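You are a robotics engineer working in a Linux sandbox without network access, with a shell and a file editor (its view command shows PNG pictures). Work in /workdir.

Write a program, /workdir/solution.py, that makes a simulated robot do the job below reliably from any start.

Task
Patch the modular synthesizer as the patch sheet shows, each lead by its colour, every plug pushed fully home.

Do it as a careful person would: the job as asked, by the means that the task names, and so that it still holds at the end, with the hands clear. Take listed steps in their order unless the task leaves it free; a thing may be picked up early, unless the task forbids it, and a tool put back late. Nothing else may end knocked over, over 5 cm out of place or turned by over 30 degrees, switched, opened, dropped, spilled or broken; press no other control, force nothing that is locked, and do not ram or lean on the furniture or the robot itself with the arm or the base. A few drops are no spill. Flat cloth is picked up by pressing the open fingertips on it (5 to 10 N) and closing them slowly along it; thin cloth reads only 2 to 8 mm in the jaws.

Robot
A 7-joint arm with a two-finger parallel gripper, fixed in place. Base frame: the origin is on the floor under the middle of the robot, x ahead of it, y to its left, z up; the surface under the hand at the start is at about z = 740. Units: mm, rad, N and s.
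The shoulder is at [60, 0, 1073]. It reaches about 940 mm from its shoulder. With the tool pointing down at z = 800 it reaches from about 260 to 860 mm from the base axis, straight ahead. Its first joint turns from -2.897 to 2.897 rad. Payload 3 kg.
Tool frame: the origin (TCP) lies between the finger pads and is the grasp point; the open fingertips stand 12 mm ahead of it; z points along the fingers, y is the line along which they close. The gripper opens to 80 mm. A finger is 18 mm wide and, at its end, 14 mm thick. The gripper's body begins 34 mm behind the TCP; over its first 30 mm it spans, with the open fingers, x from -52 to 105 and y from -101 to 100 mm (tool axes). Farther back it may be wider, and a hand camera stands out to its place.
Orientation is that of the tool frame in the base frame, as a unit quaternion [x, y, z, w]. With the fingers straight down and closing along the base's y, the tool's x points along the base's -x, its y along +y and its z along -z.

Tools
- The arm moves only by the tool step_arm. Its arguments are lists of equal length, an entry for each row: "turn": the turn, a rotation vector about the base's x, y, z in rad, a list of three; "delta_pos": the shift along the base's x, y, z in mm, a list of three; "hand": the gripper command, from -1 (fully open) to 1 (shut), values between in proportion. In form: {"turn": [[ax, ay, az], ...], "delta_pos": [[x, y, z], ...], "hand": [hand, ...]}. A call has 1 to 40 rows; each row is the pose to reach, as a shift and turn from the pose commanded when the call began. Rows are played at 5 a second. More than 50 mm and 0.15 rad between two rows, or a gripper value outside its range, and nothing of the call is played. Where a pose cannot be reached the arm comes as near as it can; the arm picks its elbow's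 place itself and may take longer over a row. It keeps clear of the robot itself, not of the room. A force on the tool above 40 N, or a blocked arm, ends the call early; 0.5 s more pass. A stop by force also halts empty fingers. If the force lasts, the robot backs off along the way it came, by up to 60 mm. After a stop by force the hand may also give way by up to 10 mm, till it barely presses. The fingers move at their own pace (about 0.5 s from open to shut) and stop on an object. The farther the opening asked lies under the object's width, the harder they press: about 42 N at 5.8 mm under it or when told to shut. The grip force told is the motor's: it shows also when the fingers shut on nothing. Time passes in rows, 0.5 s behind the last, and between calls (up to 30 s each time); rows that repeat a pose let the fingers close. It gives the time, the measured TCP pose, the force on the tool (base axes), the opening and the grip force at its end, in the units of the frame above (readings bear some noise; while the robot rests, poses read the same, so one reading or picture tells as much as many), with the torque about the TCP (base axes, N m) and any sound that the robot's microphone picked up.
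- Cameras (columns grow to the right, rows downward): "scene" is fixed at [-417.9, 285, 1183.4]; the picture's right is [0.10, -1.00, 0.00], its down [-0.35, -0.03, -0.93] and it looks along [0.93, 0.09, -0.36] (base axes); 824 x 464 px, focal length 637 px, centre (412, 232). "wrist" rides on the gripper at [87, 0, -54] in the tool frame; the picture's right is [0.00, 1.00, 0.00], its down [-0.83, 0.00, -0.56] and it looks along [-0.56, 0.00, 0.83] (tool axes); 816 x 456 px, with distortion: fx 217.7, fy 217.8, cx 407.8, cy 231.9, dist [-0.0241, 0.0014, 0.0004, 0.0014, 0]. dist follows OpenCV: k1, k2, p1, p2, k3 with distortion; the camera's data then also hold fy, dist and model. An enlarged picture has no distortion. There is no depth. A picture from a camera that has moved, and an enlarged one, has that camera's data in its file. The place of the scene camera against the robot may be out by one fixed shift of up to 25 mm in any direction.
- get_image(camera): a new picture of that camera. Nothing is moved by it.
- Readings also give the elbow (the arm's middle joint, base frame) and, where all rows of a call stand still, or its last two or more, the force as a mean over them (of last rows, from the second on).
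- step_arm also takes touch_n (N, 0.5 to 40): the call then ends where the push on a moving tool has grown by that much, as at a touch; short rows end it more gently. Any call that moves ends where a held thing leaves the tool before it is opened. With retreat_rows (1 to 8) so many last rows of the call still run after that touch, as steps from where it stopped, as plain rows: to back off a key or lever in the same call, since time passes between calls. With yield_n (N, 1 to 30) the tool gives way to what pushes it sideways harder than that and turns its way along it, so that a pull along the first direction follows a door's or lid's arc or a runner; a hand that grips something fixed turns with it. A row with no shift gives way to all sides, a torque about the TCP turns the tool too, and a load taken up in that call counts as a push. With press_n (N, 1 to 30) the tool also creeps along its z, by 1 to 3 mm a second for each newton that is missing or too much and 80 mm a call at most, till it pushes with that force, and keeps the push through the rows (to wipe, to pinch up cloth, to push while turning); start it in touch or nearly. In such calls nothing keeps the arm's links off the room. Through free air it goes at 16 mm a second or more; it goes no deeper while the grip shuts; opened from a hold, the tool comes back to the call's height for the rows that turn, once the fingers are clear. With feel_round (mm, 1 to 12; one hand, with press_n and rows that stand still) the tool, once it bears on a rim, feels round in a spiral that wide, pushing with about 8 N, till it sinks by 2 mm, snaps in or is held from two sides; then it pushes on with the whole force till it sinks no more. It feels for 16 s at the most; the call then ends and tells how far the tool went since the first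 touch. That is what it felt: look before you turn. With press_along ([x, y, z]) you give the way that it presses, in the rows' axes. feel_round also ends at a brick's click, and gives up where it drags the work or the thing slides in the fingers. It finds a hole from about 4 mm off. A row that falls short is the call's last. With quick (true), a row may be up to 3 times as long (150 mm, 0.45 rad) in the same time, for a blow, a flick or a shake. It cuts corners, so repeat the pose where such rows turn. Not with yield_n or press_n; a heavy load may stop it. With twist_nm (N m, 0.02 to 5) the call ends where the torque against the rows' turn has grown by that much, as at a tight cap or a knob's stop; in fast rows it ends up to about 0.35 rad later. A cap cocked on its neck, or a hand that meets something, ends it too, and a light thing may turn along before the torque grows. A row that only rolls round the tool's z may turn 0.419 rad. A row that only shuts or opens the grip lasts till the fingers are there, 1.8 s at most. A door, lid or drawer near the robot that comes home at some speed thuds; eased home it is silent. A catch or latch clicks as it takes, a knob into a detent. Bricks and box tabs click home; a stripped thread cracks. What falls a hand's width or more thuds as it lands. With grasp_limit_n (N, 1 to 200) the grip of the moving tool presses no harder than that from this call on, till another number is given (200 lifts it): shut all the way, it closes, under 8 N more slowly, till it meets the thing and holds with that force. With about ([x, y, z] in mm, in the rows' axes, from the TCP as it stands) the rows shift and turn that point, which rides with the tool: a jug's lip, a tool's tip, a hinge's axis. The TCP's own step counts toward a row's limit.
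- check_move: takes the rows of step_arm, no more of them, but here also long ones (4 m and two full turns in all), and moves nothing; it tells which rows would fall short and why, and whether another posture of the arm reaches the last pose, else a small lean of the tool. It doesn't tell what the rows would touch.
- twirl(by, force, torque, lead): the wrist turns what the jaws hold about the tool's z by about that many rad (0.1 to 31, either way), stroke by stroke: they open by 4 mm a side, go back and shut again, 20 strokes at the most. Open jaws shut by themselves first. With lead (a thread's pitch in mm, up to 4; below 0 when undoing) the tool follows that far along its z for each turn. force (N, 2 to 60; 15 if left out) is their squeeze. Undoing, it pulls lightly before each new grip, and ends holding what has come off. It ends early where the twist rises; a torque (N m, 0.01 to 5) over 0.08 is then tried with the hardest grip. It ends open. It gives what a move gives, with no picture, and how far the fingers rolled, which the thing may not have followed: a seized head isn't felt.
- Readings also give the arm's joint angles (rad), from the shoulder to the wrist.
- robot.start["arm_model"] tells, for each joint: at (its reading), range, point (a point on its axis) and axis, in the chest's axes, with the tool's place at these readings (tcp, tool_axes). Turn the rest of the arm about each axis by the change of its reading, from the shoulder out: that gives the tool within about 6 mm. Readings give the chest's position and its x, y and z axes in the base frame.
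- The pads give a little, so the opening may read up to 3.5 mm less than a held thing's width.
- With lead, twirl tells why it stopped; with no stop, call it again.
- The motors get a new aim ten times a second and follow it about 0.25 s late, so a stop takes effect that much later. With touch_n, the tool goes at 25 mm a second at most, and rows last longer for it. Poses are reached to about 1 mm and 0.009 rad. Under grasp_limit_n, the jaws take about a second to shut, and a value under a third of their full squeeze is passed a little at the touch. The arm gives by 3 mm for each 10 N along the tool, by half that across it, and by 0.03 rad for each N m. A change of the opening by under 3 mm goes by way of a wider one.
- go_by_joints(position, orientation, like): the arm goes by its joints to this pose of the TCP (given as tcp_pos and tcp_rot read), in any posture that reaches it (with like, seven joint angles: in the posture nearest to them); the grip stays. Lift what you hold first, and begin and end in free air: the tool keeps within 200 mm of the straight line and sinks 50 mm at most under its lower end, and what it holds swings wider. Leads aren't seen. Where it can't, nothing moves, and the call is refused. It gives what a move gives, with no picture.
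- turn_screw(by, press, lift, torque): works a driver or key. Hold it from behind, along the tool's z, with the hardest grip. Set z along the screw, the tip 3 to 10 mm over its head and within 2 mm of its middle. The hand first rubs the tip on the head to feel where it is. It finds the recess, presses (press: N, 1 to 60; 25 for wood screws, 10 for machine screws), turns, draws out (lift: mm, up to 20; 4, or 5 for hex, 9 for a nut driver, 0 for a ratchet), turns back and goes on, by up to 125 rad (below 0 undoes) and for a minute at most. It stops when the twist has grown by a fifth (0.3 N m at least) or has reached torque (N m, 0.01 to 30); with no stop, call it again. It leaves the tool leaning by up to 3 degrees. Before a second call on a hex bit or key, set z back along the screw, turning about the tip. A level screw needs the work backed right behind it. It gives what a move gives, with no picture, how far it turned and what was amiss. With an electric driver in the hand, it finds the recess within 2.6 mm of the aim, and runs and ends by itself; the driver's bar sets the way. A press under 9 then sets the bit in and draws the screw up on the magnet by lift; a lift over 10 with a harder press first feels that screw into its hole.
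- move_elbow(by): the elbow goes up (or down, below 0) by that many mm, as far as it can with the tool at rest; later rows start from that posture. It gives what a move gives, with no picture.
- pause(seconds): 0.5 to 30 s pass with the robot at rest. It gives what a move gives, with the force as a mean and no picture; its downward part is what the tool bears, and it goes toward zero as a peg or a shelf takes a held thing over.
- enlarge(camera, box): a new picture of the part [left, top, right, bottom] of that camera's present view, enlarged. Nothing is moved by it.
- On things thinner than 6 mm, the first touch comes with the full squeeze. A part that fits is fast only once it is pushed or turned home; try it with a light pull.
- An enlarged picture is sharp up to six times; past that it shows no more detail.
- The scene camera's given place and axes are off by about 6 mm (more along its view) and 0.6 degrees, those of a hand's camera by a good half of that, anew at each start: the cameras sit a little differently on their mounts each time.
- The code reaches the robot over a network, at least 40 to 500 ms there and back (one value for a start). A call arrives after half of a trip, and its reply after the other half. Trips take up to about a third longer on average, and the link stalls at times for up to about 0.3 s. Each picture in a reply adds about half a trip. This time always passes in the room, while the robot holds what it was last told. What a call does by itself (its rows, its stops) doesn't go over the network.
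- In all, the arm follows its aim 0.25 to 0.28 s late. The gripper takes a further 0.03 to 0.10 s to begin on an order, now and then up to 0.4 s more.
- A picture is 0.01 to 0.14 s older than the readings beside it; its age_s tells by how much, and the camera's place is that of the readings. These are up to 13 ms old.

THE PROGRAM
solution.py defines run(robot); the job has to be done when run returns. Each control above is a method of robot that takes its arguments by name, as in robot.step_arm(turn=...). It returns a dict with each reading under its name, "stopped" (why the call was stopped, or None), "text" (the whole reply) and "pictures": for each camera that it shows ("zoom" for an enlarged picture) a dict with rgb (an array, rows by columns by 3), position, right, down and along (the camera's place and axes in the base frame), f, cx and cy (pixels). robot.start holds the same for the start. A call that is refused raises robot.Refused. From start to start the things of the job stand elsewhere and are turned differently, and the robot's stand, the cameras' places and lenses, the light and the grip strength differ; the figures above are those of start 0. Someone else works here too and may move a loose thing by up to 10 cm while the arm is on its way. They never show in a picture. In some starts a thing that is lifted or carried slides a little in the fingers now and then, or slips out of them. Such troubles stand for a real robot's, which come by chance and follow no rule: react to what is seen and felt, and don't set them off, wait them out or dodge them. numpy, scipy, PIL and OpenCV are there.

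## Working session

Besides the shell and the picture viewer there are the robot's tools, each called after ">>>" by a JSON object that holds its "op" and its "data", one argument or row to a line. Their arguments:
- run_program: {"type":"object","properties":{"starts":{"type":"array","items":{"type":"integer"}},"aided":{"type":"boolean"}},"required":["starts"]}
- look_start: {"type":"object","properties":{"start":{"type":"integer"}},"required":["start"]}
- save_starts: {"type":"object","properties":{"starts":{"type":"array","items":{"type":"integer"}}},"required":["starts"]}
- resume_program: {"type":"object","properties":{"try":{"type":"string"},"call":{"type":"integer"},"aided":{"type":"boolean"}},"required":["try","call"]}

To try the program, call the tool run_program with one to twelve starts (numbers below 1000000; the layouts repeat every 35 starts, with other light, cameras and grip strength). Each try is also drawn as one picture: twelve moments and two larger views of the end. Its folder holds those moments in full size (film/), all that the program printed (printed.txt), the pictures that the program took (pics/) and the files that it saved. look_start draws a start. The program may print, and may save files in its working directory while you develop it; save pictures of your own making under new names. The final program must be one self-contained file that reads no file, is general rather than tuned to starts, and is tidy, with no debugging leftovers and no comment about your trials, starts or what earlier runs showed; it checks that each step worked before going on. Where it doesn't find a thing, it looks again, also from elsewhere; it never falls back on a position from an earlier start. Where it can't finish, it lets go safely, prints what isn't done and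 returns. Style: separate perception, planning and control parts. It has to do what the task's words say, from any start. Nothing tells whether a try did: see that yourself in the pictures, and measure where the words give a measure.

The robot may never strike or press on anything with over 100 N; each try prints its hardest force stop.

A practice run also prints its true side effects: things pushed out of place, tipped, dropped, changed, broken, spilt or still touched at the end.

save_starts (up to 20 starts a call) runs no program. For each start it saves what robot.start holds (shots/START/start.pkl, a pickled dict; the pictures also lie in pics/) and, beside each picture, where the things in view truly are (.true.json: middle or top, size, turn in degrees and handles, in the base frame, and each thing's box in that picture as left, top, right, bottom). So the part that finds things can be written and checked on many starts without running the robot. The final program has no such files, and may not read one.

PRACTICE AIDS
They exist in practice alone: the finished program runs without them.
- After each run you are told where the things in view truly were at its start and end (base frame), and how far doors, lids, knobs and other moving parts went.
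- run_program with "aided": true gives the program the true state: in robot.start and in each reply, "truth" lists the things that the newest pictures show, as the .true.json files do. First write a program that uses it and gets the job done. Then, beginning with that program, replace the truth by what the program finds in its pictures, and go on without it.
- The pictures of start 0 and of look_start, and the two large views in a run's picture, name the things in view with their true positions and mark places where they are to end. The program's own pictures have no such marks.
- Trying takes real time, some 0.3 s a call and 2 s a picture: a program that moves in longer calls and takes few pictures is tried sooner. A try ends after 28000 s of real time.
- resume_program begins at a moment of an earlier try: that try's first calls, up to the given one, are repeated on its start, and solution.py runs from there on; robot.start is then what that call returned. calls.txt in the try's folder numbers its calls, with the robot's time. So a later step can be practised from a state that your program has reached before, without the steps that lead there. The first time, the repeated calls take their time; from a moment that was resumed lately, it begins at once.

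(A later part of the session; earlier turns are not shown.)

```bash
cd /workdir && cat src/r_job.py
```

```text
# ======================================================================================
# Control: the job
# ======================================================================================


class Patcher(Scout):
    """Handles the leads."""

    def __init__(self, robot):
        super().__init__(robot)
        self.lead = None                    # the colour of the lead at hand
        self.held = None                    # the plug between the jaws, in the tool frame
        self.failed = []                    # poses of grasps that did not work
        self.caught = np.full(3, np.inf)    # where a plug lies by which its lead could not be pulled free
        self.laid_out = Counter()           # colour: how often that lead was laid out afresh

    # ---- carrying --------------------------------------------------------------------

    def travel(self, target, opening=None):
        """Goes to a pose. Where the lead of a held plug holds it back, it goes higher, and then draws the lead clear."""
        def snag_on_way(lowest):
            return self.carry(*route(self.room, self.arm.aim, target, hand_points(12.0), self.anchor(self.lead), lowest))

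        if self.held is None:
            super().travel(target, opening)
            return
        self.arm.raise_elbow()
        snag = snag_on_way(CRUISE) and snag_on_way(CRUISE + 70)
        for swing in PULL_SWINGS:
            if snag and self.pull_clear(snag, swing):
                snag = snag_on_way(CRUISE)
        if snag:
            raise Caught("it is caught under the case")

    def carry(self, *targets, pull=TAUT):
        """Takes the held plug through these poses.

        If its lead holds it back, it goes back a little, and gives where that was and how the lead tugged there.
        """
        arm = self.arm
        stopped = arm.move(*targets, step=35.0, settle=1, touch_n=pull)
        if arm.gap < 2.0:
            raise Setback("the plug has slipped from the jaws")
        if not stopped:
            return None
        if not arm.reading["stopped"]:
            raise Setback(stopped)
        tug = self.feel_tug()
        taut = arm.pose.p
        arm.retrace(2)
        return taut, tug

    def feel_tug(self):
        """Raises the hand till the lead pulls clearly on it, and gives that force."""
        for _ in range(4):
            self.arm.shift(UP * 6, settle=4)
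            tug = np.array(self.arm.reading.get("mean force", self.arm.force))
            if np.linalg.norm(tug) > 0.8 * TAUT:
                break
        return tug

    def pull_clear(self, snag, swing):
        """Draws the held lead away from that end of the case where it is caught; tells whether there was room to try."""
        poses = plan_pull(self.room, self.arm.aim, *snag, swing, self.anchor(self.lead))
        if poses and self.arm.move(*poses, step=35.0, settle=1, touch_n=HARD_PULL):
            self.arm.retrace(2)
        return bool(poses)

    # ---- picking up ------------------------------------------------------------------

    def find_grasp(self, jack, thorough):
        """The best grasp of a loose plug of the lead, that plug and its pictures; None if there is none."""
        loose, seen, options = 2 - len(self.jacks_done(self.lead)), [], []

        def known(point, within):
            return any(np.linalg.norm(plug.middle - point) < within for plug in seen)

        for target, axis in self.places_to_look(self.lead, jack, thorough):
            if known(target, 50.0):
                continue
            plugs, views = self.look_for_plugs(self.lead, target, axis)
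            for plug in [plug for plug in plugs if not known(plug.middle, 8.0)][:loose]:
                seen.append(plug)
                grasp = plan_grasp(self.room, plug, self.clutter(plug, views), self.failed)
                if grasp:
                    grasp.cost += 5.0 * (np.linalg.norm(plug.middle - self.caught) < 40)
                    options.append((grasp, plug, views))
            if len(seen) >= loose or any(grasp.cost < EASY_GRASP for grasp, _, _ in options):
                break
        self.sightings[self.lead] = [(plug.middle, plug.axis) for plug in seen]
        return min(options, key=lambda option: option[0].cost + end_cost(self.room, option[1]), default=None)

    def pick_up(self, grasp, plug, views):
        """Checks a loose plug once more from just above it, and picks it up."""
        clutter, failed = self.clutter(plug, views), list(self.failed)
        for _ in range(2):
            self.failed = failed + [grasp.pose]
            self.travel(grasp.pose.shifted(UP * 30), grasp.opening)
            view = self.camera.close_up(plug.at(np.array([-10.0, 60.0])), 25)
            shades = [self.shade(each, self.lead) for each in views + [view]]
            plug = measure_loose(views + [view], shades, plug, self.room.floor(plug.middle))
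            if plug_likeness(view, shades[-1], plug.middle[None], plug.axis[None])[0] < 0.4:
                raise Setback("the plug is not as it was seen")
            grasp = plan_grasp(self.room, plug, clutter, failed) or grasp
            if turning(self.arm.aim, grasp.pose) < 0.2:
                break
        self.failed = failed + [grasp.pose]
        self.close_on(self.lower_round(grasp))
        self.failed, self.sightings[self.lead] = failed, []

    def lower_round(self, grasp):
        """Lowers the open fingers round a plug, pressing down any cable that arches there. Gives the plug in the tool frame."""
        arm = self.arm
        near, lowest = grasp.pose.shifted(UP * 6), grasp.pose.shifted(-UP * 3 * grasp.grounded)
        arm.go(grasp.pose.shifted(UP * 30), grasp.pose.shifted(UP * 18), step=15.0, opening=grasp.opening)
        for _ in range(3):
            rows = interpolate([arm.aim, near.at_height(min(near.p[2], arm.aim.p[2]))], 3.0, 0.1)
            touched = arm.play(rows + interpolate([rows[-1], lowest, lowest], 1.0, 0.1), touch_n=2.5)
            held = Plug(grasp.held.tip - (arm.pose.p[2] - grasp.pose.p[2]) * grasp.pose.R[2], grasp.held.axis)
            if not touched or held.at(pinch_of(grasp.held))[2] <= DEEPEST_PINCH + 1.0:
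                return held
        arm.shift(UP * 30, step=15.0)
        raise Setback("something is under the hand")

    def close_on(self, held):
        """Shuts the fingers on a plug, lightly at first, and lifts it off the table."""
        arm = self.arm
        if arm.force[2] > 5.0:
            arm.shift(UP * 1.5)
        arm.set_grip(0.0, grasp_limit_n=LIGHT_GRIP)
        self.held = held
        if 8.0 < arm.gap < 18.0:
            arm.shift(UP * 12, step=4.0, grasp_limit_n=HARD_GRIP)
        if not self.holds_plug():
            self.let_go()
            raise Setback("the jaws did not get hold of the plug")

    def holds_plug(self):
        return self.held is not None and 8.0 < self.arm.gap < 12.0

    def look_at_held(self, among_leads=False):
        """Measures the plug between the jaws. Among leads, a picture that shows much less of it than the last is passed over."""
        if not self.holds_plug():
            raise Setback("the plug has slipped from the jaws")
        around = self.held.at(np.array([-6.0, 58.0]))[:, None] + lattice((-9, 9), (-12, 12), (0,))
        view = self.camera.close_up(self.arm.pose.out(around))
        held = measure_held(view, colour_map(view.rgb, self.gains, self.lead), self.camera.tool_of(view), self.held)
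        if held and (not among_leads or held.support > 0.8 * self.held.support):
            self.held = held
        elif not among_leads:
            raise Setback("no plug of this lead shows between the jaws")

    # ---- standing a plug upright -----------------------------------------------------

    def upright(self):
        return -0.3 < dip_of(self.held) - np.pi / 2 < 0.38

    def stand_upright(self, jack, tried):
        """Rolls the held plug about its tip against the case till it points along the fingers."""
        arm, room, facing = self.arm, self.room, facing_of(self.held)
        contact, inward = plan_roll(room, self.held, arm.aim, jack, self.anchor(self.lead), tried)
        tried.append(contact)

        def above():
            return Pose(room.panel.out(contact - 35 * inward + UP * 120), axes(-UP, facing * room.panel.R @ inward))

        self.travel(above())
        if not self.follow_panel(self.look_at_jacks(contact, 4)):
            self.overlook()
            self.travel(above())
        self.look_at_held()
        if self.upright() or facing_of(self.held) != facing:
            return
        way = room.panel.R @ inward
        path = roll_path(self.held, room.panel.out(contact), way)
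        arm.go(path[0].shifted(UP * 40 - 10 * way), step=25.0)
        arm.set_grip(0.0, grasp_limit_n=LIGHT_GRIP)
        lead_in = interpolate([arm.aim, path[0].shifted(UP * 5 - 8 * way), path[0]], 5.0, 0.1)
        stopped = arm.play(lead_in + path[1:] + path[-1:], touch_n=12.0)
        if stopped:
            arm.shift(UP * 25 - 10 * way, grasp_limit_n=HARD_GRIP)
            raise Setback("the plug did not roll")
        self.held = Plug(room.panel.out(contact - 1.5 * inward - 2 * UP), way * np.cos(ROLL_END) - UP * np.sin(ROLL_END)).within(path[-1])
        arm.shift(-8 * way, grasp_limit_n=HARD_GRIP, settle=1)

    # ---- plugging in -----------------------------------------------------------------

    def depth_in(self):
        """How far the held plug's tip is under the panel's face."""
        return self.room.panel.p[2] - self.arm.pose.out(self.held.tip)[2]

    def line_up(self, jack):
        """Looks at the held plug and its jack, and gives the pose that has the tip at the jack's mouth."""
        view = self.look_at_jacks(JACKS[jack], 4)
        if not self.follow_panel(view):
            was = self.room.panel.into(self.arm.aim.p), self.room.panel.R.T @ self.arm.aim.R
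            self.overlook()
            self.travel(Pose(self.room.panel.out(was[0]), self.room.panel.R @ was[1]))
            view = self.look_at_jacks(JACKS[jack], 4)
            self.follow_panel(view)
        self.look_at_held(among_leads=True)
        if not self.upright():
            raise Setback("the plug is not upright in the jaws")
        tool = self.camera.tool_of(view)
        mouth = self.room.panel.out(JACKS[jack]) + self.arm.pose.p - tool.p
        return Pose.placing(self.held.tip, mouth, plumb(self.held, level(tool.R[:, 0])))

    def plug_in(self, jack, tried):
        """Brings the upright plug over its jack, finds the hole, pushes the plug home and lets go."""
        arm = self.arm
        home = plan_insertion(self.room, self.held, jack, arm.aim, tried)
        tried.append(home)
        self.travel(home.at_height(self.room.panel.p[2] + CRUISE))
        self.look_at_held()
        if not self.upright():
            raise Setback("the plug is not upright in the jaws")
        above = self.room.panel.out(JACKS[jack] + UP * 14)
        arm.go(Pose.placing(self.held.tip, above, plumb(self.held, level(home.R[:, 0]))), step=25.0, settle=1)
        for attempt in range(3):
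            mouth = self.line_up(jack)
            if attempt:
                self.sweep_round(mouth, 7.0 + 4 * attempt)
            if self.find_hole(mouth) and self.press_home():
                self.room.plugged[jack] = self.lead
                self.leave_plug()
                return
            arm.shift(UP * (self.depth_in() + 14), step=5.0, settle=1)
        raise Setback("the plug does not go into its jack")

    def sweep_round(self, mouth, radius):
        """Leads the held plug's tip round a jack, just over the panel, to push off any cable that lies across it."""
        arm = self.arm
        ring = [radius * heading(angle) for angle in yaw_of(mouth) + np.linspace(0, 2.5 * np.pi, 16)]
        arm.go(mouth.shifted(ring[0] + UP * 6), step=10.0)
        arm.move(mouth.shifted(ring[0] - UP * 3), step=1.5, touch_n=2.5)
        low = UP * (arm.pose.p[2] + 1.5 - mouth.p[2])
        arm.move(*(mouth.shifted(offset + low) for offset in ring[:1] + ring), step=10.0, touch_n=6.0)

    def find_hole(self, mouth):
        """Tries the held plug at and about a jack's supposed mouth; tells whether its pin went in."""
        arm, misses = self.arm, []
        frame = Pose(mouth.out(self.held.tip), axes(UP, mouth.R[:, 0]))
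        arm.heard.discard("snap")
        for _ in range(5):
            aim = mouth.shifted(frame.R @ plan_peck(misses))
            arm.go(arm.aim.at_height(max(arm.aim.p[2], aim.p[2] + 4)), aim.shifted(UP * 4), step=10.0, settle=2)
            drift = (arm.pose.out(self.held.tip) - aim.out(self.held.tip)) * [1, 1, 0]
            aim = aim.shifted(-0.6 * drift * (1.0 < np.linalg.norm(drift) < 4.0))
            arm.move(aim.shifted(UP * 2), aim.shifted(-UP * 13), step=3.0, touch_n=12.0)
            if self.depth_in() > 4.5:
                return True
            misses.append(frame.into(arm.pose.out(self.held.tip)))
        return False

    def press_home(self):
        """Pushes the held plug on and tells whether it snapped home. Where it sticks, a lighter grip lets it straighten."""
        arm = self.arm
        for force in (20.0, 28.0):
            lowest = arm.aim.shifted(-UP * (PIN_LENGTH + 13 - self.depth_in()))
            resisted = arm.move(lowest, step=2.0, touch_n=force - np.clip(arm.force[2], 0, 10))
            if "snap" in arm.heard:
                arm.go(Pose(arm.pose.p - UP * 2.5, arm.aim.R))
                return True
            if not resisted:
                raise Setback("the plug gave way in the jaws")
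            if force == 20.0:
                arm.set_grip(0.0, grasp_limit_n=LIGHT_GRIP)
                arm.set_grip(0.0, grasp_limit_n=HARD_GRIP)
        return False

    def release(self):
        self.arm.set_grip(RELEASE_OPENING)
        self.held = None

    def let_go(self):
        self.release()
        self.arm.shift(UP * 60, step=15.0)

    def leave_plug(self):
        """Opens the fingers round a standing plug and takes them off it sideways, so that its cable does not catch on them."""
        arm, here = self.arm, self.arm.aim
        self.release()
        for aside in np.outer((1, -1), level(here.R[:, 0])):
            if not arm.move(here.shifted(aside * RUN_UP + UP * 10), here.shifted(aside * 35 + UP * 100), step=15.0, touch_n=5.0):
                return
            arm.retrace()
        arm.shift(UP * 100, step=15.0)

    def unplug(self, jack, gap=0.0):
        """Takes hold of the plug that stands in a jack, its barrel so far off the panel, and pulls it out."""
        arm, room, held, tried = self.arm, self.room, Plug(UP * UPRIGHT_TIP, UP), []
        for _ in range(3):
            tried.append(plan_insertion(room, held, jack, arm.aim, tried))
            run_up = tried[-1].R[:, 0] * RUN_UP
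            self.travel(tried[-1].shifted(UP * (gap + 55) + run_up), RELEASE_OPENING)
            view = self.look_at_jacks(JACKS[jack], 4)
            self.follow_panel(view)
            place = room.panel.out(JACKS[jack] + UP * (gap + UPRIGHT_TIP - PIN_LENGTH)) + arm.pose.p - self.camera.tool_of(view).p
            pose = Pose(place, tried[-1].R)
            if arm.move(pose.shifted(UP * 4 + run_up), pose, step=5.0, touch_n=6.0, settle=1):
                arm.retrace()
                continue
            arm.set_grip(0.0, grasp_limit_n=HARD_GRIP)
            if arm.gap < 6.0:
                del room.plugged[jack]
                self.leave_plug()
                raise Setback("its plug has come out of the jack")
            self.held = held
            if self.holds_plug() and not arm.move(pose.shifted(UP * 25), step=4.0, touch_n=25.0) and self.holds_plug():
                del room.plugged[jack]
                arm.heard.discard("pop")
                return
            self.leave_plug()
        raise Setback("its plug cannot be pulled from the jack")

    # ---- laying a lead out afresh ----------------------------------------------------

    def free_place(self, jack):
        """A place for a plug of the lead within its reach of a jack, clear of the other leads."""
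        shades = [self.shade(view, *(COLOURS.keys() - {self.lead})) for view in self.overview]
        clutter = lead_points(self.overview, shades, self.room.table, self.room.panel.p, 380.0, (3.0,), 3.0)
        return plan_laying(self.room, jack, clutter, self.failed)

    def lay_out(self, jack):
        """Pulls the lead's plug out of a jack, lifts the whole lead and lays its other plug where it is easy to get at."""
        self.laid_out[self.lead] += 1
        self.take_overview()
        place = self.free_place(jack)
        self.unplug(jack)
        rising, sinking = laying_path(self.room.panel.out(JACKS[jack]), place)
        for swing in PULL_SWINGS:
            snag = self.carry(self.arm.aim.at_height(max(self.arm.aim.p[2], rising[0].p[2])), *rising, pull=FIRM_PULL)
            if snag is None:
                self.arm.shift(np.zeros(3), settle=4)
                self.arm.go(*sinking, step=12.0)
                self.sightings[self.lead] = [(place.middle, place.axis)]
                return
            self.pull_clear(snag, swing)

    def put_down(self):
        """Lays the held plug on a free part of the table."""
        arm, room = self.arm, self.room
        nearest = np.argmin(np.linalg.norm(room.panel.out(JACKS) - arm.aim.p, axis=1))
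        place = self.free_place((self.jacks_done(self.lead) or [nearest])[0])
        pose = Pose.placing(self.held.middle, place.middle, axes(-UP, place.axis) @ turn([0, 0.6 * self.upright(), 0]))
        with contextlib.suppress(Setback):
            self.travel(pose.shifted(UP * 50))
        arm.move(arm.aim.at_height(pose.p[2]), step=5.0, touch_n=3.0)
        self.sightings[self.lead] = [(arm.aim.out(self.held.middle), place.axis)]
        self.let_go()

    # ---- the whole job ---------------------------------------------------------------

    def connect(self):
        """Puts a plug of the lead into its jack, the jack nearer to an end of the case first."""
        done = self.jacks_done(self.lead)
        jack = max((jack for jack in self.patch[self.lead] if jack not in done), key=lambda jack: abs(JACKS[jack, 0]))
        found = self.find_grasp(jack, thorough=not done)
        if done and (found is None or found[0].cost > HARD_GRASP + 2 * self.laid_out[self.lead]):
            jack = done[0]
            self.lay_out(jack)
        elif found:
            self.pick_up(*found)
        else:
            raise Lost("no plug is to be got at")
        self.install(jack)

    def install(self, jack):
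        """Gets the held plug into a jack."""
        rolls, insertions = [], []
        for last in (False, False, False, True):
            try:
                if not self.upright():
                    self.stand_upright(jack, rolls)
                self.plug_in(jack, insertions)
                return
            except Setback as setback:
                if last or isinstance(setback, Caught) or not self.holds_plug():
                    raise

    def recover(self, setback):
        """Reports a setback, empties the hand and looks for the synthesizer again."""
        print(f"The {self.lead} lead: {setback}.")
        if self.held and self.arm.gap > 2.0:
            with contextlib.suppress(Setback):
                self.put_down()
                if isinstance(setback, Caught):
                    self.caught = self.sightings[self.lead][0][0]
        with contextlib.suppress(Setback):
            self.release()
            self.overlook()

    def patch_lead(self, colour):
        """Works at a lead till both its plugs are in. If a plug is heard to come out, it sees to that first."""
        for _ in range(8):
            try:
                if "pop" in self.arm.heard:
                    self.mend(self.inspect())
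                if len(self.jacks_done(colour)) == 2:
                    return
                self.lead = colour
                self.connect()
            except Setback as setback:
                self.recover(setback)
                if isinstance(setback, Lost):
                    return

    def mend(self, faults):
        """Strikes off the plugs that have come out, and sets anew those that stand proud."""
        for jack in [jack for jack, gap in faults.items() if gap is None]:
            del self.room.plugged[jack]
        for jack in faults.keys() & self.room.plugged.keys():
            self.lead = self.room.plugged[jack]
            self.unplug(jack, faults[jack])
            self.install(jack)

    def work(self):
        """Does the job, and gives the colours of the leads that are not known to be in order."""
        self.survey()
        undone = list(self.patch)
        for last in (False, False, False, True):
            for colour in self.patch:
                self.patch_lead(colour)
            try:
                faults = self.inspect()
                undone = [colour for colour, jacks in self.patch.items() if len(self.jacks_done(colour)) < 2 or faults.keys() & jacks]
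                if last or not undone:
                    break
                self.mend(faults)
            except Setback as setback:
                self.recover(setback)
        return undone

    def withdraw(self):
        """Takes the open hand up and clear of the work."""
        with contextlib.suppress(Setback):
            if self.room:
                self.travel(self.in_front(0.0, -110.0, 270.0), RELEASE_OPENING)


def run(robot):
    patcher = Patcher(robot)
    try:
        undone = patcher.work()
        print(f"Not done: these leads are not fully plugged in: {', '.join(undone)}." if undone else "The patch is done.")
    except Setback as setback:
        print(f"Not done: {setback}.")
    patcher.withdraw()
```

```bash
cd /workdir && cat src/q_scout.py src/p_arm.py src/p_eye.py
```

```text
# ======================================================================================
# Control: looking around
# ======================================================================================


class Scout:
    """Takes the hand about the table, and keeps what its camera has found there."""

    def __init__(self, robot):
        self.arm = Arm(robot)
        self.camera = Camera(self.arm)
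        self.room = self.gains = None
        self.patch = {}                     # colour: its two jacks
        self.sightings = {}                 # colour: where its loose plugs were last seen, and their axes
        self.overview = []                  # the newest wide pictures of the table

    def travel(self, target, opening=None):
        """Goes to a pose by way of free air."""
        self.arm.raise_elbow()
        if self.arm.contorted():
            self.arm.go_home()
        points = hand_points(max(self.arm.gap, opening or 0.0))
        self.arm.go(*route(self.room, self.arm.aim, target, points), step=35.0, settle=1, opening=opening)

    def in_front(self, x, y=-70.0, z=200.0):
        """The pose at this place of the panel's frame from which the camera looks towards the back."""
        return Pose(self.room.panel.out([x, y, z]), axes(-UP, -self.room.panel.R[:, 1]))

    # ---- the survey ------------------------------------------------------------------

    def survey(self):
        """Finds the synthesizer, calibrates the hand camera on it, reads the sheet and maps the obstacles."""
        panel = self.seek_panel()
        for height in (0.0, 35.0, 70.0):
            top, sides, close_ups = self.look_around(panel, height)
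            panel, mount, miss = calibrate(close_ups, panel)
            if miss < 0.2:
                break
        else:
            raise Setback("the synthesizer's jacks cannot be made out")
        self.camera.mount = mount
        for view in [top, *close_ups, *itertools.chain(*sides)]:
            view.set_mount(mount)
        self.gains = white_gains(close_ups[0], panel)
        self.overview = [top] + [views[0] for views in sides]
        self.room = Room(panel, self.study_sheet(panel), find_brink(self.overview, panel))
        self.room.add_surfaces(np.vstack([surface_points(first, others) for first, *others in sides]))
        for colour in self.patch:
            self.note_sightings(colour)

    def seek_panel(self):
        """The panel's rough pose, from the first pictures or, failing that, from further ones."""
        start = self.arm.aim
        around = np.r_[start.p[:2], TABLE_GUESS + PANEL_HEIGHT]
        pictures = self.arm.robot.start["pictures"]
        views = itertools.chain((View(pictures[name]) for name in ("wrist", "scene")), self.sweep(start))
        for view in views:
            score, panel = find_panel(view, around, 600.0)
            if score > 0.7:
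                self.arm.go(Pose(panel.out([0, -70, 210]), axes(-UP, -panel.R[:, 1])), settle=1, opening=80.0)
                score, panel = find_panel(self.camera.picture(), np.r_[panel.p[:2], around[2]], 150.0)
                if score > 0.7:
                    return flat_pose(*panel.p[:2], around[2], yaw_of(panel))
        raise Setback("no synthesizer is to be seen")

    def sweep(self, start):
        for swing in (0.0, 0.6, -0.6):
            R = turn(UP * swing)
            self.arm.go(Pose(R @ start.p + UP * 80, R @ start.R), settle=1)
            yield self.camera.picture()

    def look_around(self, panel, height):
        """Pictures of the panel and of the table to both its sides: (from the top, sides, close-ups)."""
        across, back = panel.R[:, 0], panel.R[:, 1]
        self.arm.go(Pose(panel.out([0, -70, 180 + height]), axes(-UP, -back)), settle=1)
        top, sides, close_ups = self.camera.picture(), [], [self.camera.close_up(panel.out(JACKS), 20)]
        for side in (1, -1):
            R = axes(-UP + 0.22 * side * across, -side * across)
            sides.append([])
            for y, z in ((-10, 170), (-55, 170), (-10, 215)):
                self.arm.go(Pose(panel.out([side * (120 - height / 2), y, z + height]), R), settle=1)
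                if not sides[-1]:
                    close_ups.append(self.camera.close_up(panel.out(JACKS[side * JACKS[:, 0] > 40]), 30))
                sides[-1].append(self.camera.picture())
        return top, sides, close_ups

    def study_sheet(self, panel):
        """Reads the patch, from as many places as it takes, and gives the sheet's pose."""
        back = panel.R[:, 1]
        corners = panel.out([[x, y, z] for x in (-270, 270) for y, z in ((110, -PANEL_HEIGHT), (280, 190))])
        for x, y, z in ((0, -70, 270), (-70, -90, 300), (70, -90, 300), (0, -130, 330)):
            self.arm.move(Pose(panel.out([x, y, z]), axes(-UP + 0.65 * back, -back)), settle=1)
            view = self.camera.close_up(corners)
            foot = find_sheet(view, self.gains, panel)
            self.patch = read_sheet(view, self.gains, foot) or {}
            if self.patch:
                return foot
        raise Setback("the patch sheet cannot be read")

    # ---- keeping track of the synthesizer --------------------------------------------

    def follow_panel(self, view, reach=5.0):
        """Brings the panel's pose up to date from a picture; tells whether that showed it where it was."""
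        panel = track_panel(view, self.room.panel, reach)
        self.room.panel = panel or self.room.panel
        return panel is not None

    def look_at_jacks(self, place, count):
        """A close picture of the jacks nearest to a place of the panel's frame."""
        near = JACKS[np.argsort(np.linalg.norm(JACKS - place, axis=1))[:count]]
        return self.camera.close_up(self.room.panel.out(near[:, None] + lattice((-14, 14), (-14, 14), (0,))))

    def overlook(self):
        """Goes up over the synthesizer, and finds it anew unless most of its free jacks show where they were."""
        room = self.room
        self.travel(self.in_front(np.clip(room.panel.into(self.arm.aim.p)[0], -90, 90)))
        view = self.look_at_jacks(np.zeros(3), len(JACKS))
        if len(jack_pixels(view, room.panel, 3.0)[0]) < 0.7 * (len(JACKS) - len(room.plugged)):
            score, rough = find_panel(self.camera.picture(), room.panel.p, 160.0)
            if score > 0.45:
                room.panel = flat_pose(*rough.p[:2], room.panel.p[2], yaw_of(rough))
            view = self.look_at_jacks(np.zeros(3), len(JACKS))
            self.follow_panel(view, 12.0)
        if not self.follow_panel(view):
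            raise Setback("the synthesizer is not where it was")

    # ---- finding leads ---------------------------------------------------------------

    def shade(self, view, *colours):
        """A view's map of these leads' colours, without the marks on the sheet."""
        shade = np.max([colour_map(view.rgb, self.gains, colour) for colour in colours], axis=0)
        for low, high in (((-200, 10), (-140, 140)), ((-195, 150), (195, 260))):
            points = sheet_face(self.room.sheet).out(lattice(*np.linspace(low, high, 6).T, (0,)))
            pixels = view.project(points)[view.pose.into(points)[:, 2] > 30]
            if len(pixels) > 2:
                cv2.fillConvexPoly(shade, cv2.convexHull(pixels.astype(np.int32)), 0.0)
        return shade

    def jacks_done(self, colour):
        return [jack for jack in self.patch[colour] if jack in self.room.plugged]

    def anchor(self, colour):
        """Where a lead's cable leaves the plug that is in already, or None."""
        return next((self.room.panel.out(JACKS[jack] + UP * (PLUG_LENGTH - PIN_LENGTH)) for jack in self.jacks_done(colour)), None)

    def loose_seeds(self, colour, views, shades, around, reach, heights):
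        """Points where a loose plug of this lead may have its middle."""
        seeds, anchor = colour_seeds(views, shades, self.room.table, around, reach, heights), self.anchor(colour)
        if anchor is not None:
            seeds = seeds[np.linalg.norm(seeds - anchor, axis=1) < LEAD_LENGTH - PLUG_LENGTH]
        return seeds[self.room.distance(seeds) > 0] if len(seeds) else seeds

    def note_sightings(self, colour):
        """Keeps the places where the wide pictures hint at loose plugs of a colour."""
        shades = [self.shade(view, colour) for view in self.overview]
        seeds = self.loose_seeds(colour, self.overview, shades, self.room.panel.p, 540.0, (5.5, 20.0, 57.5))
        self.sightings[colour] = []
        while len(seeds) and len(self.sightings[colour]) < 3:
            near = np.linalg.norm(seeds - seeds[0], axis=1) < 75
            self.sightings[colour].append((seeds[near].mean(0), None))
            seeds = seeds[~near]

    def take_overview(self):
        places = sorted((-150, 0, 150), key=lambda x: x * np.sign(-self.room.panel.into(self.arm.aim.p)[0] or 1))
        self.overview = []
        for x in places:
            self.travel(self.in_front(x), LOOKING_OPENING)
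            self.overview.append(self.camera.picture())

    def places_to_look(self, colour, jack, thorough):
        """Where a lead's loose plugs were seen, then where fresh pictures hint at them, then all round the case."""
        mouth = self.room.panel.out(JACKS[jack])
        yield from sorted(self.sightings[colour][:2], key=lambda place: np.linalg.norm(place[0] - mouth))
        self.take_overview()
        self.note_sightings(colour)
        yield from list(self.sightings[colour])
        if thorough:
            ring = np.array([[-240, 100], [-240, -60], [-90, -120], [90, -120], [240, -60], [240, 100], [-90, 70], [90, 70]])
            for x, y in sorted(ring, key=lambda place: np.linalg.norm(place - JACKS[jack, :2])):
                yield self.room.panel.out([x, y, BARREL_RADIUS - PANEL_HEIGHT]), None

    def look_for_plugs(self, colour, target, axis):
        """The loose plugs of a lead near a place, measured in two close pictures, and those pictures."""
        room, views = self.room, []
        for pose in viewpoints(room, target, self.arm.aim, room.outward(target) if axis is None else axis):
            self.travel(pose, LOOKING_OPENING)
            views.append(self.camera.close_up(target + lattice((-105, 105), (-105, 105), (0,)) @ pose.R.T))
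        if not views:
            return [], views
        shades = [self.shade(view, colour) for view in views]
        heights = (5.5, 10.0, 15.0, 21.0, 28.0, 35.0, 43.0, 50.0, 57.5, 64.0)
        seeds = self.loose_seeds(colour, views, shades, target, 190.0, heights)[:1200]
        plugs = [measure_loose(views, shades, plug, room.floor(plug.middle)) for plug in spot_plugs(views, shades, seeds, room.floor)]
        plugs = [plug for plug in plugs if plug.support > 0.45 and room.distance(plug.at(np.linspace(16, 40, 7))).min() > 0]
        return sorted(plugs, key=lambda plug: -plug.support), views

    def clutter(self, plug, views):
        """What lies about a loose plug in its pictures."""
        shades, floor = [without(view, self.shade(view, *COLOURS), plug) for view in views], self.room.floor(plug.middle)
        seeds = colour_seeds(views, shades, floor, plug.middle, 65.0, (5.5, 10.0))[:400]
        others = [measure_loose(views, shades, other, floor) for other in spot_plugs(views, shades, seeds, self.room.floor)]
        return Clutter(lead_points(views, shades, floor, plug.middle, 55.0, (2.0, 6.0, 11.0, 17.0), 1.5),
                       [other for other in others if other.support > 0.3])

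    # ---- checking the patch ----------------------------------------------------------

    def inspect(self):
        """The plugged jacks that are not in order, with how far the barrel stands off the panel; None where the jack is empty."""
        room, gaps, empty = self.room, {jack: [] for jack in self.room.plugged}, set()
        self.arm.heard.discard("pop")
        places = ((-90, -110, 0.0), (90, -110, 0.0), (0, -110, 0.0), (-190, -70, -0.8), (190, -70, 0.8), (-90, -40, -1.3), (90, -40, 1.3))
        for x, y, swing in places:
            if all(seen and min(seen) <= HOME_GAP for seen in gaps.values()):
                break
            pose = self.in_front(x, y, 165.0)
            self.travel(Pose(pose.p, turn(UP * swing) @ pose.R), LOOKING_OPENING)
            view = self.look_at_jacks(np.array([x, 0.0, 0.0]), len(JACKS))
            self.follow_panel(view)
            empty.update(jack_pixels(view, room.panel, 2.0)[0].tolist())
            shades = {colour: colour_map(view.rgb, self.gains, colour) for colour in self.patch}
            for jack, seen in gaps.items():
                gap = seated_gap(view, shades[room.plugged[jack]], room.panel.out(JACKS[jack]))
                seen.extend([] if gap is None else [gap])
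        return {jack: min(seen, default=None) for jack, seen in gaps.items() if (min(seen) > HOME_GAP if seen else jack in empty)}

# ======================================================================================
# Control: the arm and its cameras
# ======================================================================================


class Setback(Exception):
    """A step did not work; the job goes on from a fresh look."""


class Lost(Setback):
    """A lead is nowhere to be got at."""


class Caught(Setback):
    """The lead of the held plug does not come free."""


class Arm:
    """Moves the tool to poses of the base frame and keeps the newest readings."""

    def __init__(self, robot):
        self.robot = robot
        self.heard = set()                  # "snap": a plug went home; "pop": one came out
        self.note(robot.start)
        self.aim = self.pose
        self.trail = [self.aim]             # the rows that the last stopped call had played
        self.opening = 0.0 if self.reading["finger_force"] > 3 else self.gap

    def note(self, reading):
        self.reading = reading
        self.pose = Pose(np.array(reading["tcp_pos"], float), Rotation.from_quat(reading["tcp_rot"]).as_matrix())
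        self.gap = reading["finger_gap"]
        self.force = np.array(reading["contact_force"], float)
        self.heard.update(sound for sound in ("snap", "pop") if sound in str(reading.get("heard")))

    def rows(self, poses):
        return dict(turn=[turn_between(self.aim.R, pose.R).tolist() for pose in poses],
                    delta_pos=[(pose.p - self.aim.p).tolist() for pose in poses],
                    hand=[float(np.clip(1 - self.opening / 40, -1, 1))] * len(poses))

    def call(self, control, **arguments):
        try:
            self.note(control(**arguments))
        except self.robot.Refused as refusal:
            raise Setback(f"a move was refused: {refusal}") from None

    def play(self, poses, **options):
        """Plays poses as rows. Gives None if all were played, else why the robot stopped."""
        trail = [self.aim]
        for first in range(0, len(poses), 40):
            part = poses[first:first + 40]
            self.call(self.robot.step_arm, **self.rows(part), **options)
            if self.reading["stopped"] or "out of reach" in self.reading["text"]:
                self.trail = trail + played_part([self.aim] + part, self.pose)
                self.aim = self.trail[-1] if self.reading["stopped"] else self.pose
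                return self.reading["stopped"] or "a pose is out of reach"
            trail, self.aim = trail + part, part[-1]
        return None

    def move(self, *targets, step=45.0, spin=0.14, settle=0, opening=None, **options):
        """Goes through the targets along straight lines, in rows of at most `step` and `spin`."""
        if opening is not None:
            self.opening = opening
        poses = interpolate([self.aim, *targets], step, spin)
        return self.play(poses + poses[-1:] * settle, **options)

    def go(self, *targets, **options):
        """A move that has to be played to its end."""
        stopped = self.move(*targets, **options)
        if stopped:
            raise Setback(f"the arm was stopped: {stopped}")

    def shift(self, by, **options):
        self.go(self.aim.shifted(by), **options)

    def retrace(self, rows=None):
        """Goes back along the way of the last stopped call, by so many rows or all of them."""
        self.go(*self.trail[-2::-1][:rows])

    def set_grip(self, opening, **options):
        self.opening = opening
        self.play([self.aim], **options)

    def elbow_aside(self):
        """How far the elbow has swung out of the upright plane through the shoulder and the wrist."""
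        normal = unit(np.cross(UP, self.pose.out(WRIST_PLACE) - SHOULDER))
        return abs((self.reading["elbow"] - SHOULDER) @ normal)

    def raise_elbow(self):
        """Keeps the elbow from drifting to one side, where the arm would run into its joints' limits."""
        if self.elbow_aside() > 90.0:
            self.call(self.robot.move_elbow, by=150.0)

    def contorted(self):
        """Whether the upper arm is twisted or the elbow swung so far that the arm may get stuck."""
        return abs(self.reading["joint angles"][2]) > 1.3 or self.elbow_aside() > 140.0

    def go_home(self):
        """Goes up, and by the joints back to the posture of the start."""
        start = self.robot.start
        home = start["tcp_pos"] + UP * 60
        self.move(self.aim.shifted(UP * max(0.0, home[2] - self.aim.p[2])))
        self.call(self.robot.go_by_joints, position=home.tolist(), orientation=list(start["tcp_rot"]), like=list(start["joint angles"]))
        self.aim = self.pose


def played_part(path, pose):
    """The rows of a path that a call has played before it stopped at `pose`, and where it left the commanded pose."""
    fine = [(row, each) for row in range(1, len(path)) for each in (path[row - 1], *interpolate(path[row - 1:row + 1], 0.5, 0.004))]
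    misses = [np.linalg.norm(each.p - pose.p) + 100 * np.linalg.norm(each.R - pose.R) for _, each in fine]
    row, nearest = fine[int(np.argmin(misses))]
    return path[1:row] + [nearest if min(misses) < 4 else pose]


class Camera:
    """The hand camera."""

    def __init__(self, arm):
        self.arm = arm
        self.mount = np.zeros(6)
        self.lens = View(arm.robot.start["pictures"]["wrist"])
        self.in_tool = Pose(arm.pose.into(self.lens.stated.p), arm.pose.R.T @ self.lens.stated.R)

    def picture(self):
        return View(self.arm.robot.get_image(camera="wrist")["pictures"]["wrist"], self.mount)

    def close_up(self, points, margin=8):
        """An enlarged picture that holds these points."""
        self.lens.stated = Pose(self.arm.pose.out(self.in_tool.p), self.arm.pose.R @ self.in_tool.R)
        self.lens.set_mount(self.mount)
        pixels = np.clip(self.lens.project(np.reshape(points, (-1, 3))), 0, self.lens.size)
        low, high = pixels.min(0) - margin, pixels.max(0) + margin
        size = self.lens.size * np.clip(np.max((high - low) / self.lens.size), 1 / 6, 1.0)
        corner = np.clip((low + high - size) / 2, 0, self.lens.size - size)
        box = [int(edge) for edge in (*corner, *(corner + size))]
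        return View(self.arm.robot.enlarge(camera="wrist", box=box)["pictures"]["zoom"], self.mount)

    def tool_of(self, view):
        """The tool's pose when a picture was taken, as the camera's own place gives it."""
        return Pose.placing(self.in_tool.p, view.stated.p, view.stated.R @ self.in_tool.R.T)
```

```bash
cd /workdir && cat dev/s.py; ls runs | tail -8; python3 dev/s.py 038_start169 | cut -c1-220
```

```text
"""compact account of runs"""
from tr import *
import re
PATCH={'blue':(0,3),'red':(5,6),'green':(1,9),'orange':(8,12),'purple':(11,13)}
for name in sys.argv[1:]:
    T=[{k:back(v) for k,v in t.items()} for t in pickle.load(open(f'/workdir/runs/{name}/trace.pkl','rb'))]
    lines=[l for l in open(f'/workdir/runs/{name}/printed.txt').read().split('\n') if l.strip()]
    out=[];cur=[];lastc=None
    for l in lines:
        m=re.match(r'#(\d+) t(\d+) (\w+) ?(.*?) ?-> (.*)',l)
        if l.startswith(("  ","Traceback")): continue
        if not m: cur.append('<<'+l[:110]+'>>'); continue
        n,t,fn,args,res=m.groups(); exc=res.startswith('EXC')
        if fn=='plan_grasp': lastc=res[2:].split(',')[0] if res[0]=='G' else 'None'; 
        if fn=='plan_grasp' and cur and cur[-1].startswith(('L','c','None')): cur.append(lastc) if cur[-1]!=lastc else None
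        elif fn=='look_for_plugs': cur.append('L'+(','.join(re.findall(r's(0\.\d\d|1\.00)',res)) or ('!' if exc else '-')))
        elif fn=='close_on': cur.append(f'grip#{n}'+'!'*exc)
        elif fn=='stand_upright': cur.append('roll'+'!'*exc)
        elif fn=='line_up':
            h=re.search(r'held P\[.*?\]\[(.*?),.*?s(\d\.\d\d)',res); cur.append(f"up({args.split()[-1]},{float(h.group(1)):.1f},{h.group(2)})"+'!'*exc if h else 'up?')
        elif fn=='find_hole':
            cur.append(f'IN#{n}t{t}' if res.startswith('True') else f'miss#{n}')
            if res.startswith('True'): out.append(' '.join(cur)); cur=[]
        elif fn=='plan_laying': cur.append('place'+res[1:].split(']')[0].rsplit(',',1)[0]+']')
        elif fn in('calibrate','plan_grasp'): pass
        elif fn=='inspect': cur.append('inspect'+res[:40])
        else: cur.append(fn+f'#{n}'+'!'*exc)
    print('==',name); print('\n'.join(out+[' '.join(cur)]))
    L=load_log(name); odd=[]
    for i,(n,k,o,dt) in enumerate(L):
        h=str(o.get('heard')); tx=o.get('text','')
        if 'thud' in h or 'crack' in h: odd.append(f'{i}:{h}')
        if 'pop' in h and k.get('touch_n')!=25.0: odd.append(f'{i}:POP')
        if 'limit at 40' in tx: odd.append(f'{i}:40N')
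        if 'left the tool' in tx: odd.append(f'{i}:left')
        if 'out of reach' in tx and n=='step_arm': odd.append(f'{i}:reach')
        if n in('go_by_joints','move_elbow'): odd.append(f'{i}:{n[:6]}')
    print('odd:',*odd)
037_start53
037_start58
038_start107
038_start108
038_start112
038_start120
038_start131
038_start169
== 038_start169
L0.87,0.84 c3.1 c1.6 c1.5 grip#33 roll up(0,-0.1,0.94) IN#48t87
L0.74 c2.6 <<The blue lead: the plug is not as it was seen.>> overlook#67 L0.73 c2.5 <<The blue lead: the plug is not as it was seen.>> overlook#76 L0.75 c3.6 place[-296.1,-106.9] unplug#91 lay_out#94 up(0,-0.0,0.83) IN#
L0.88 c2.5 c2.7 grip#115 roll up(3,0.3,0.91) IN#129t276
L0.88,0.84 c0.0 c0.2 grip#143 roll up(5,0.1,0.96) IN#157t346
L0.85 c0.0 grip#177 roll up(6,-0.1,0.99) IN#193t429
L0.86 c0.2 grip#207 overlook#211 roll up(1,0.0,0.85) IN#224t514
L0.95 c2.4 c2.5 grip#244 roll up(9,0.2,0.95) IN#260t606
L0.80,0.80 c0.0 grip#274 carry#278 carry#281 pull_clear#282 carry#285 pull_clear#286 overlook#292 roll up(12,0.0,0.93) IN#305t742
L0.77 c2.2 grip#325 roll up(8,0.1,0.92) IN#339t825
L0.91,0.85 c0.0 grip#353 roll up(13,0.1,0.96) IN#368t898
L0.79 c0.2 grip#388 roll up(11,-0.1,0.95) IN#402t976
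inspect{} <<The patch is done.>> <<real time 1448 s, calls 416>> <<RESULT 10 t 1001.7>>
odd: 34:move_e 175:40N 245:move_e 253:move_e 275:move_e 354:move_e
```

```bash
cd /workdir && python3 dev/calls.py 038_start169 250-312 | cut -c1-230; ls runs/038_start169 runs/038_start169/pics | head -30
```

```text
250 t575 r1 d(0,0,0) h1.00 lim=6.0 -> (-222.6,-57.2,52.8) y0 z(-8,-0) F(-1,0,0) g10.4/8  |g(10.0,-0.2,10.3)t83 z833
251 t581 r26 d(39,0,-16) h1.00 touch=12.0 -> (-183.2,-57.3,35.6) y-0 z(0,-0) F(-1,-0,-0) g10.8/7  |g(-1.8,-0.1,18.4)t12 z809
252 t582 r2 d(-8,-0,0) h1.00 lim=200.0 -> (-190.4,-58.1,36.5) y-0 z(0,-0) F(0,0,1) g9.9/32  |g(-1.6,-0.4,18.3)t12 z810
253 t584 move_elbow by=150.0 -> (-190.8,-57.1,36.3) y0 z(0,-0) F(-0,0,0) g9.9/32 out of reach, approached as far as |g(-1.3,0.6,18.1)t12 z810
254 t599 r14 d(241,70,114) h1.00 touch=3.5 -> (51.2,11.6,149.3) y-0 z(-5,-0) F(0,1,1) g9.9/32  |g(-1.4,0.1,18.3)t7 z923
255 enlarge
256 t602 r5 d(6,-0,-91) h1.00  -> (56.4,11.3,58.2) y0 z(-13,0) F(0,0,0) g9.9/32  |g(-1.0,0.1,18.7)t1 z832
257 enlarge
258 enlarge
259 t604 r5 d(1,-1,-10) h1.00  -> (57.8,11.8,48.2) y0 z(-13,0) F(-0,1,0) g9.9/32  |g(-1.1,-0.3,18.8)t2 z822
260 t606 r6 d(0,0,-17) h1.00 touch=12.0 -> (57.7,12.2,34.7) y0 z(-14,0) F(-2,-2,8) g9.9/32  |g(-2.0,0.0,18.5)t4 z809
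261 t608 r9 d(0,0,-17) h1.00 touch=12.4 -> (57.0,12.4,30.8) y0 z(-13,-0) F(-1,-2,-4) g9.9/31 heard: snap stopped in row 5:  |g(-1.4,0.2,18.5)t3 z805
262 t608 r1 d(-1,1,-3) h1.00  -> (57.0,12.3,30.6) y0 z(-14,0) F(-1,-2,2) g9.9/32  |g(-1.5,0.1,18.3)t3 z805
263 t610 r1 d(0,0,0) h0.50  -> (57.4,12.3,29.7) y0 z(-14,0) F(-0,0,0) g19.8/0  |g(-3.0,0.0,17.7)t1 z805
264 t615 r9 d(35,0,100) h0.50 touch=5.0 -> (91.2,12.0,130.3) y0 z(-14,0) F(-0,-0,-0) g19.8/0  
265 t618 r8 d(97,-115,22) h0.45  -> (189.4,-102.9,151.1) y-0 z(-0,0) F(-0,0,0) g21.7/0  
266 enlarge
267 t620 r6 d(0,-100,0) h0.45  -> (186.5,-203.0,151.3) y-0 z(-0,-0) F(0,1,0) g21.7/0  
268 enlarge
269 t627 r16 d(54,62,-159) h0.45  -> (240.4,-140.6,-8.8) y-69 z(-0,-0) F(-0,-0,-0) g21.7/0  
270 enlarge
271 t628 r2 d(0,-0,-12) h0.45  -> (242.6,-140.8,-20.3) y-69 z(-0,-0) F(0,1,0) g21.7/0  |o(12.3,-1.2,25.5)t90 z746
272 t632 r14 d(0,0,-21) h0.45 touch=2.5 -> (242.3,-141.1,-39.7) y-69 z(-0,-0) F(-1,-1,1) g21.7/0 stopped in row 14: the force on th |o(12.1,-1.4,6.1)t90 z746
273 t634 r1 d(0,0,0) h1.00 lim=6.0 -> (242.4,-141.1,-39.7) y-69 z(-0,-0) F(0,1,-0) g10.1/16  |o(12.6,0.0,6.1)t90 z746
274 t635 r3 d(0,0,12) h1.00 lim=200.0 -> (242.3,-140.8,-26.7) y-69 z(-0,-0) F(0,1,-1) g9.7/31  |o(12.0,-0.4,7.1)t90 z758
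275 t636 move_elbow by=150.0 -> (242.5,-140.8,-26.7) y-69 z(-0,-0) F(-1,-0,0) g9.7/31 out of reach, approached as far as |o(11.9,-0.3,7.1)t90 z758
276 t640 r23 d(-29,96,142) h1.00 touch=3.5 -> (243.2,-140.5,30.2) y-69 z(-0,-0) F(-0,1,-2) g9.7/31 stopped in row 3:  |o(12.3,-0.4,7.0)t90 z815
277 t642 r5 d(0,0,6) h1.00  -> (242.2,-139.8,35.4) y-69 z(-0,-0) F(-2,3,-2) g9.7/31  |o(12.1,-0.5,7.2)t90 z820
278 t643 r2 d(0,0,-64) h1.00  -> (243.0,-141.2,-27.4) y-69 z(-0,-0) F(0,-1,0) g9.7/31  |o(12.2,0.5,6.4)t90 z758
279 t646 r27 d(-29,96,142) h1.00 touch=3.5 -> (241.9,-140.3,35.8) y-69 z(-0,-0) F(0,1,-1) g9.7/31 stopped in row 3:  |o(12.1,0.3,6.6)t90 z821
280 t648 r5 d(0,0,6) h1.00  -> (241.9,-139.7,41.4) y-69 z(-0,-0) F(-2,4,-2) g9.7/30  |o(12.7,0.5,7.2)t90 z826
281 t649 r2 d(0,0,-38) h1.00  -> (244.0,-143.5,3.5) y-69 z(-0,-0) F(0,0,0) g9.7/31  |o(12.4,-0.3,7.3)t90 z788
282 t657 r7 d(117,81,-3) h1.00 touch=11.0 -> (358.2,-59.1,-1.9) y-40 z(-0,-0) F(-4,1,-2) g9.7/31  |o(11.9,0.5,6.9)t90 z783
283 t663 r26 d(-146,15,114) h1.00 touch=3.5 -> (357.4,-59.9,95.2) y-40 z(-0,-1) F(-2,-0,-3) g9.7/31 stopped in row 4:  |o(12.6,0.3,6.0)t99 z881
284 t664 r5 d(0,0,6) h1.00  -> (357.4,-59.2,99.6) y-40 z(-0,-0) F(-5,1,-4) g9.7/31  |o(12.5,0.0,6.4)t99 z885
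285 t665 r2 d(2,0,-41) h1.00  -> (363.0,-59.6,61.4) y-39 z(0,1) F(1,0,0) g9.7/31  |o(12.0,0.5,6.2)t99 z847
286 t679 r10 d(2,-262,-40) h1.00 touch=11.0 -> (364.7,-323.0,21.1) y-57 z(1,0) F(-0,-0,-0) g9.7/31  |o(12.0,0.5,5.9)t99 z807
287 t700 r23 d(-148,277,94) h1.00 touch=3.5 -> (214.8,-45.3,117.1) y180 z(-0,-1) F(0,-1,-0) g9.7/30  |o(11.6,0.3,6.0)t99 z903
288 enlarge
289 t708 r16 d(-124,-25,86) h1.00 touch=3.5 -> (91.6,-70.3,202.0) y-90 z(1,-0) F(0,-0,0) g9.7/31  |o(12.1,-0.3,6.8)t99 z987
290 enlarge
291 get_image
292 enlarge
293 t716 r16 d(119,8,-86) h1.00 touch=3.5 -> (211.8,-63.0,117.4) y177 z(-0,-0) F(-1,-1,1) g9.7/30  |o(12.0,-0.3,6.2)t99 z903
294 enlarge
295 t718 r3 d(9,-1,-66) h1.00  -> (219.9,-62.8,51.0) y177 z(13,-1) F(1,-0,0) g9.7/31  |o(11.7,-0.2,6.4)t86 z834
296 t719 r1 d(0,0,0) h1.00 lim=6.0 -> (220.2,-63.3,51.1) y177 z(12,-1) F(1,1,-1) g10.3/8  |o(12.1,0.2,6.4)t86 z834
297 t725 r26 d(-40,2,-15) h1.00 touch=12.0 -> (180.8,-61.2,34.3) y177 z(-0,-1) F(1,0,-1) g10.4/7  |o(3.9,0.2,12.1)t1 z814
298 t726 r2 d(8,-0,0) h1.00 lim=200.0 -> (189.4,-62.1,35.2) y177 z(-0,-1) F(1,-0,-1) g10.1/32  |o(3.6,0.4,12.0)t1 z815
299 t736 r9 d(-74,60,117) h1.00 touch=3.5 -> (116.1,-2.0,151.2) y177 z(5,-1) F(0,-0,-0) g10.1/32  |o(3.7,0.2,11.7)t5 z931
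300 enlarge
301 t738 r5 d(3,-0,-97) h1.00  -> (117.4,-0.2,54.6) y177 z(1,-1) F(-1,-0,0) g10.1/32  |o(4.0,-0.6,12.4)t1 z834
302 enlarge
303 enlarge
304 t740 r5 d(2,1,-11) h1.00  -> (119.1,1.1,43.8) y177 z(0,-0) F(0,0,0) g10.1/32  |o(4.6,-0.1,12.6)t0 z823
305 t742 r6 d(-1,-0,-17) h1.00 touch=12.0 -> (117.8,0.4,29.0) y177 z(-0,-0) F(2,1,5) g10.1/32  |o(4.2,-0.3,11.8)t1 z809
306 t744 r9 d(0,0,-18) h1.00 touch=15.2 -> (117.9,0.3,23.2) y177 z(-0,-0) F(0,-1,1) g10.1/32 heard: snap stopped in row 8:  |o(4.3,-0.2,12.0)t1 z803
307 t746 r1 d(0,0,-2) h1.00  -> (117.8,0.2,23.2) y177 z(0,-0) F(1,-0,6) g10.1/32  |o(4.2,-0.1,12.0)t1 z803
308 t747 r1 d(0,0,0) h0.50  -> (117.9,0.3,23.2) y177 z(-0,-0) F(1,-0,-0) g20.2/0  |o(4.3,-0.2,12.0)t1 z803
309 t753 r9 d(-35,2,100) h0.50 touch=5.0 -> (82.9,0.9,120.1) y177 z(-0,-0) F(1,0,0) g20.2/0  
310 t756 r15 d(61,-85,79) h0.45  -> (142.7,-83.5,199.1) y-93 z(-0,0) F(-0,-0,-1) g21.9/0  
311 get_image
312 t759 r8 d(-150,7,0) h0.45  -> (-6.3,-77.3,199.0) y-93 z(0,0) F(-1,-1,-0) g21.9/0  

runs/038_start169:
calls.txt
film
film.png
log_00.pkl
log_01.pkl
log_02.pkl
log_03.pkl
log_04.pkl
pics
printed.txt
solution.py
trace.pkl

runs/038_start169/pics:
000_scene.json
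000_scene.png
000_wrist.json
000_wrist.png
002_wrist.json
002_wrist.png
004_wrist.json
004_wrist.png
005_zoom.json
005_zoom.png
008_zoom.json
008_zoom.png
009_wrist.json
009_wrist.png
011_wrist.json
```

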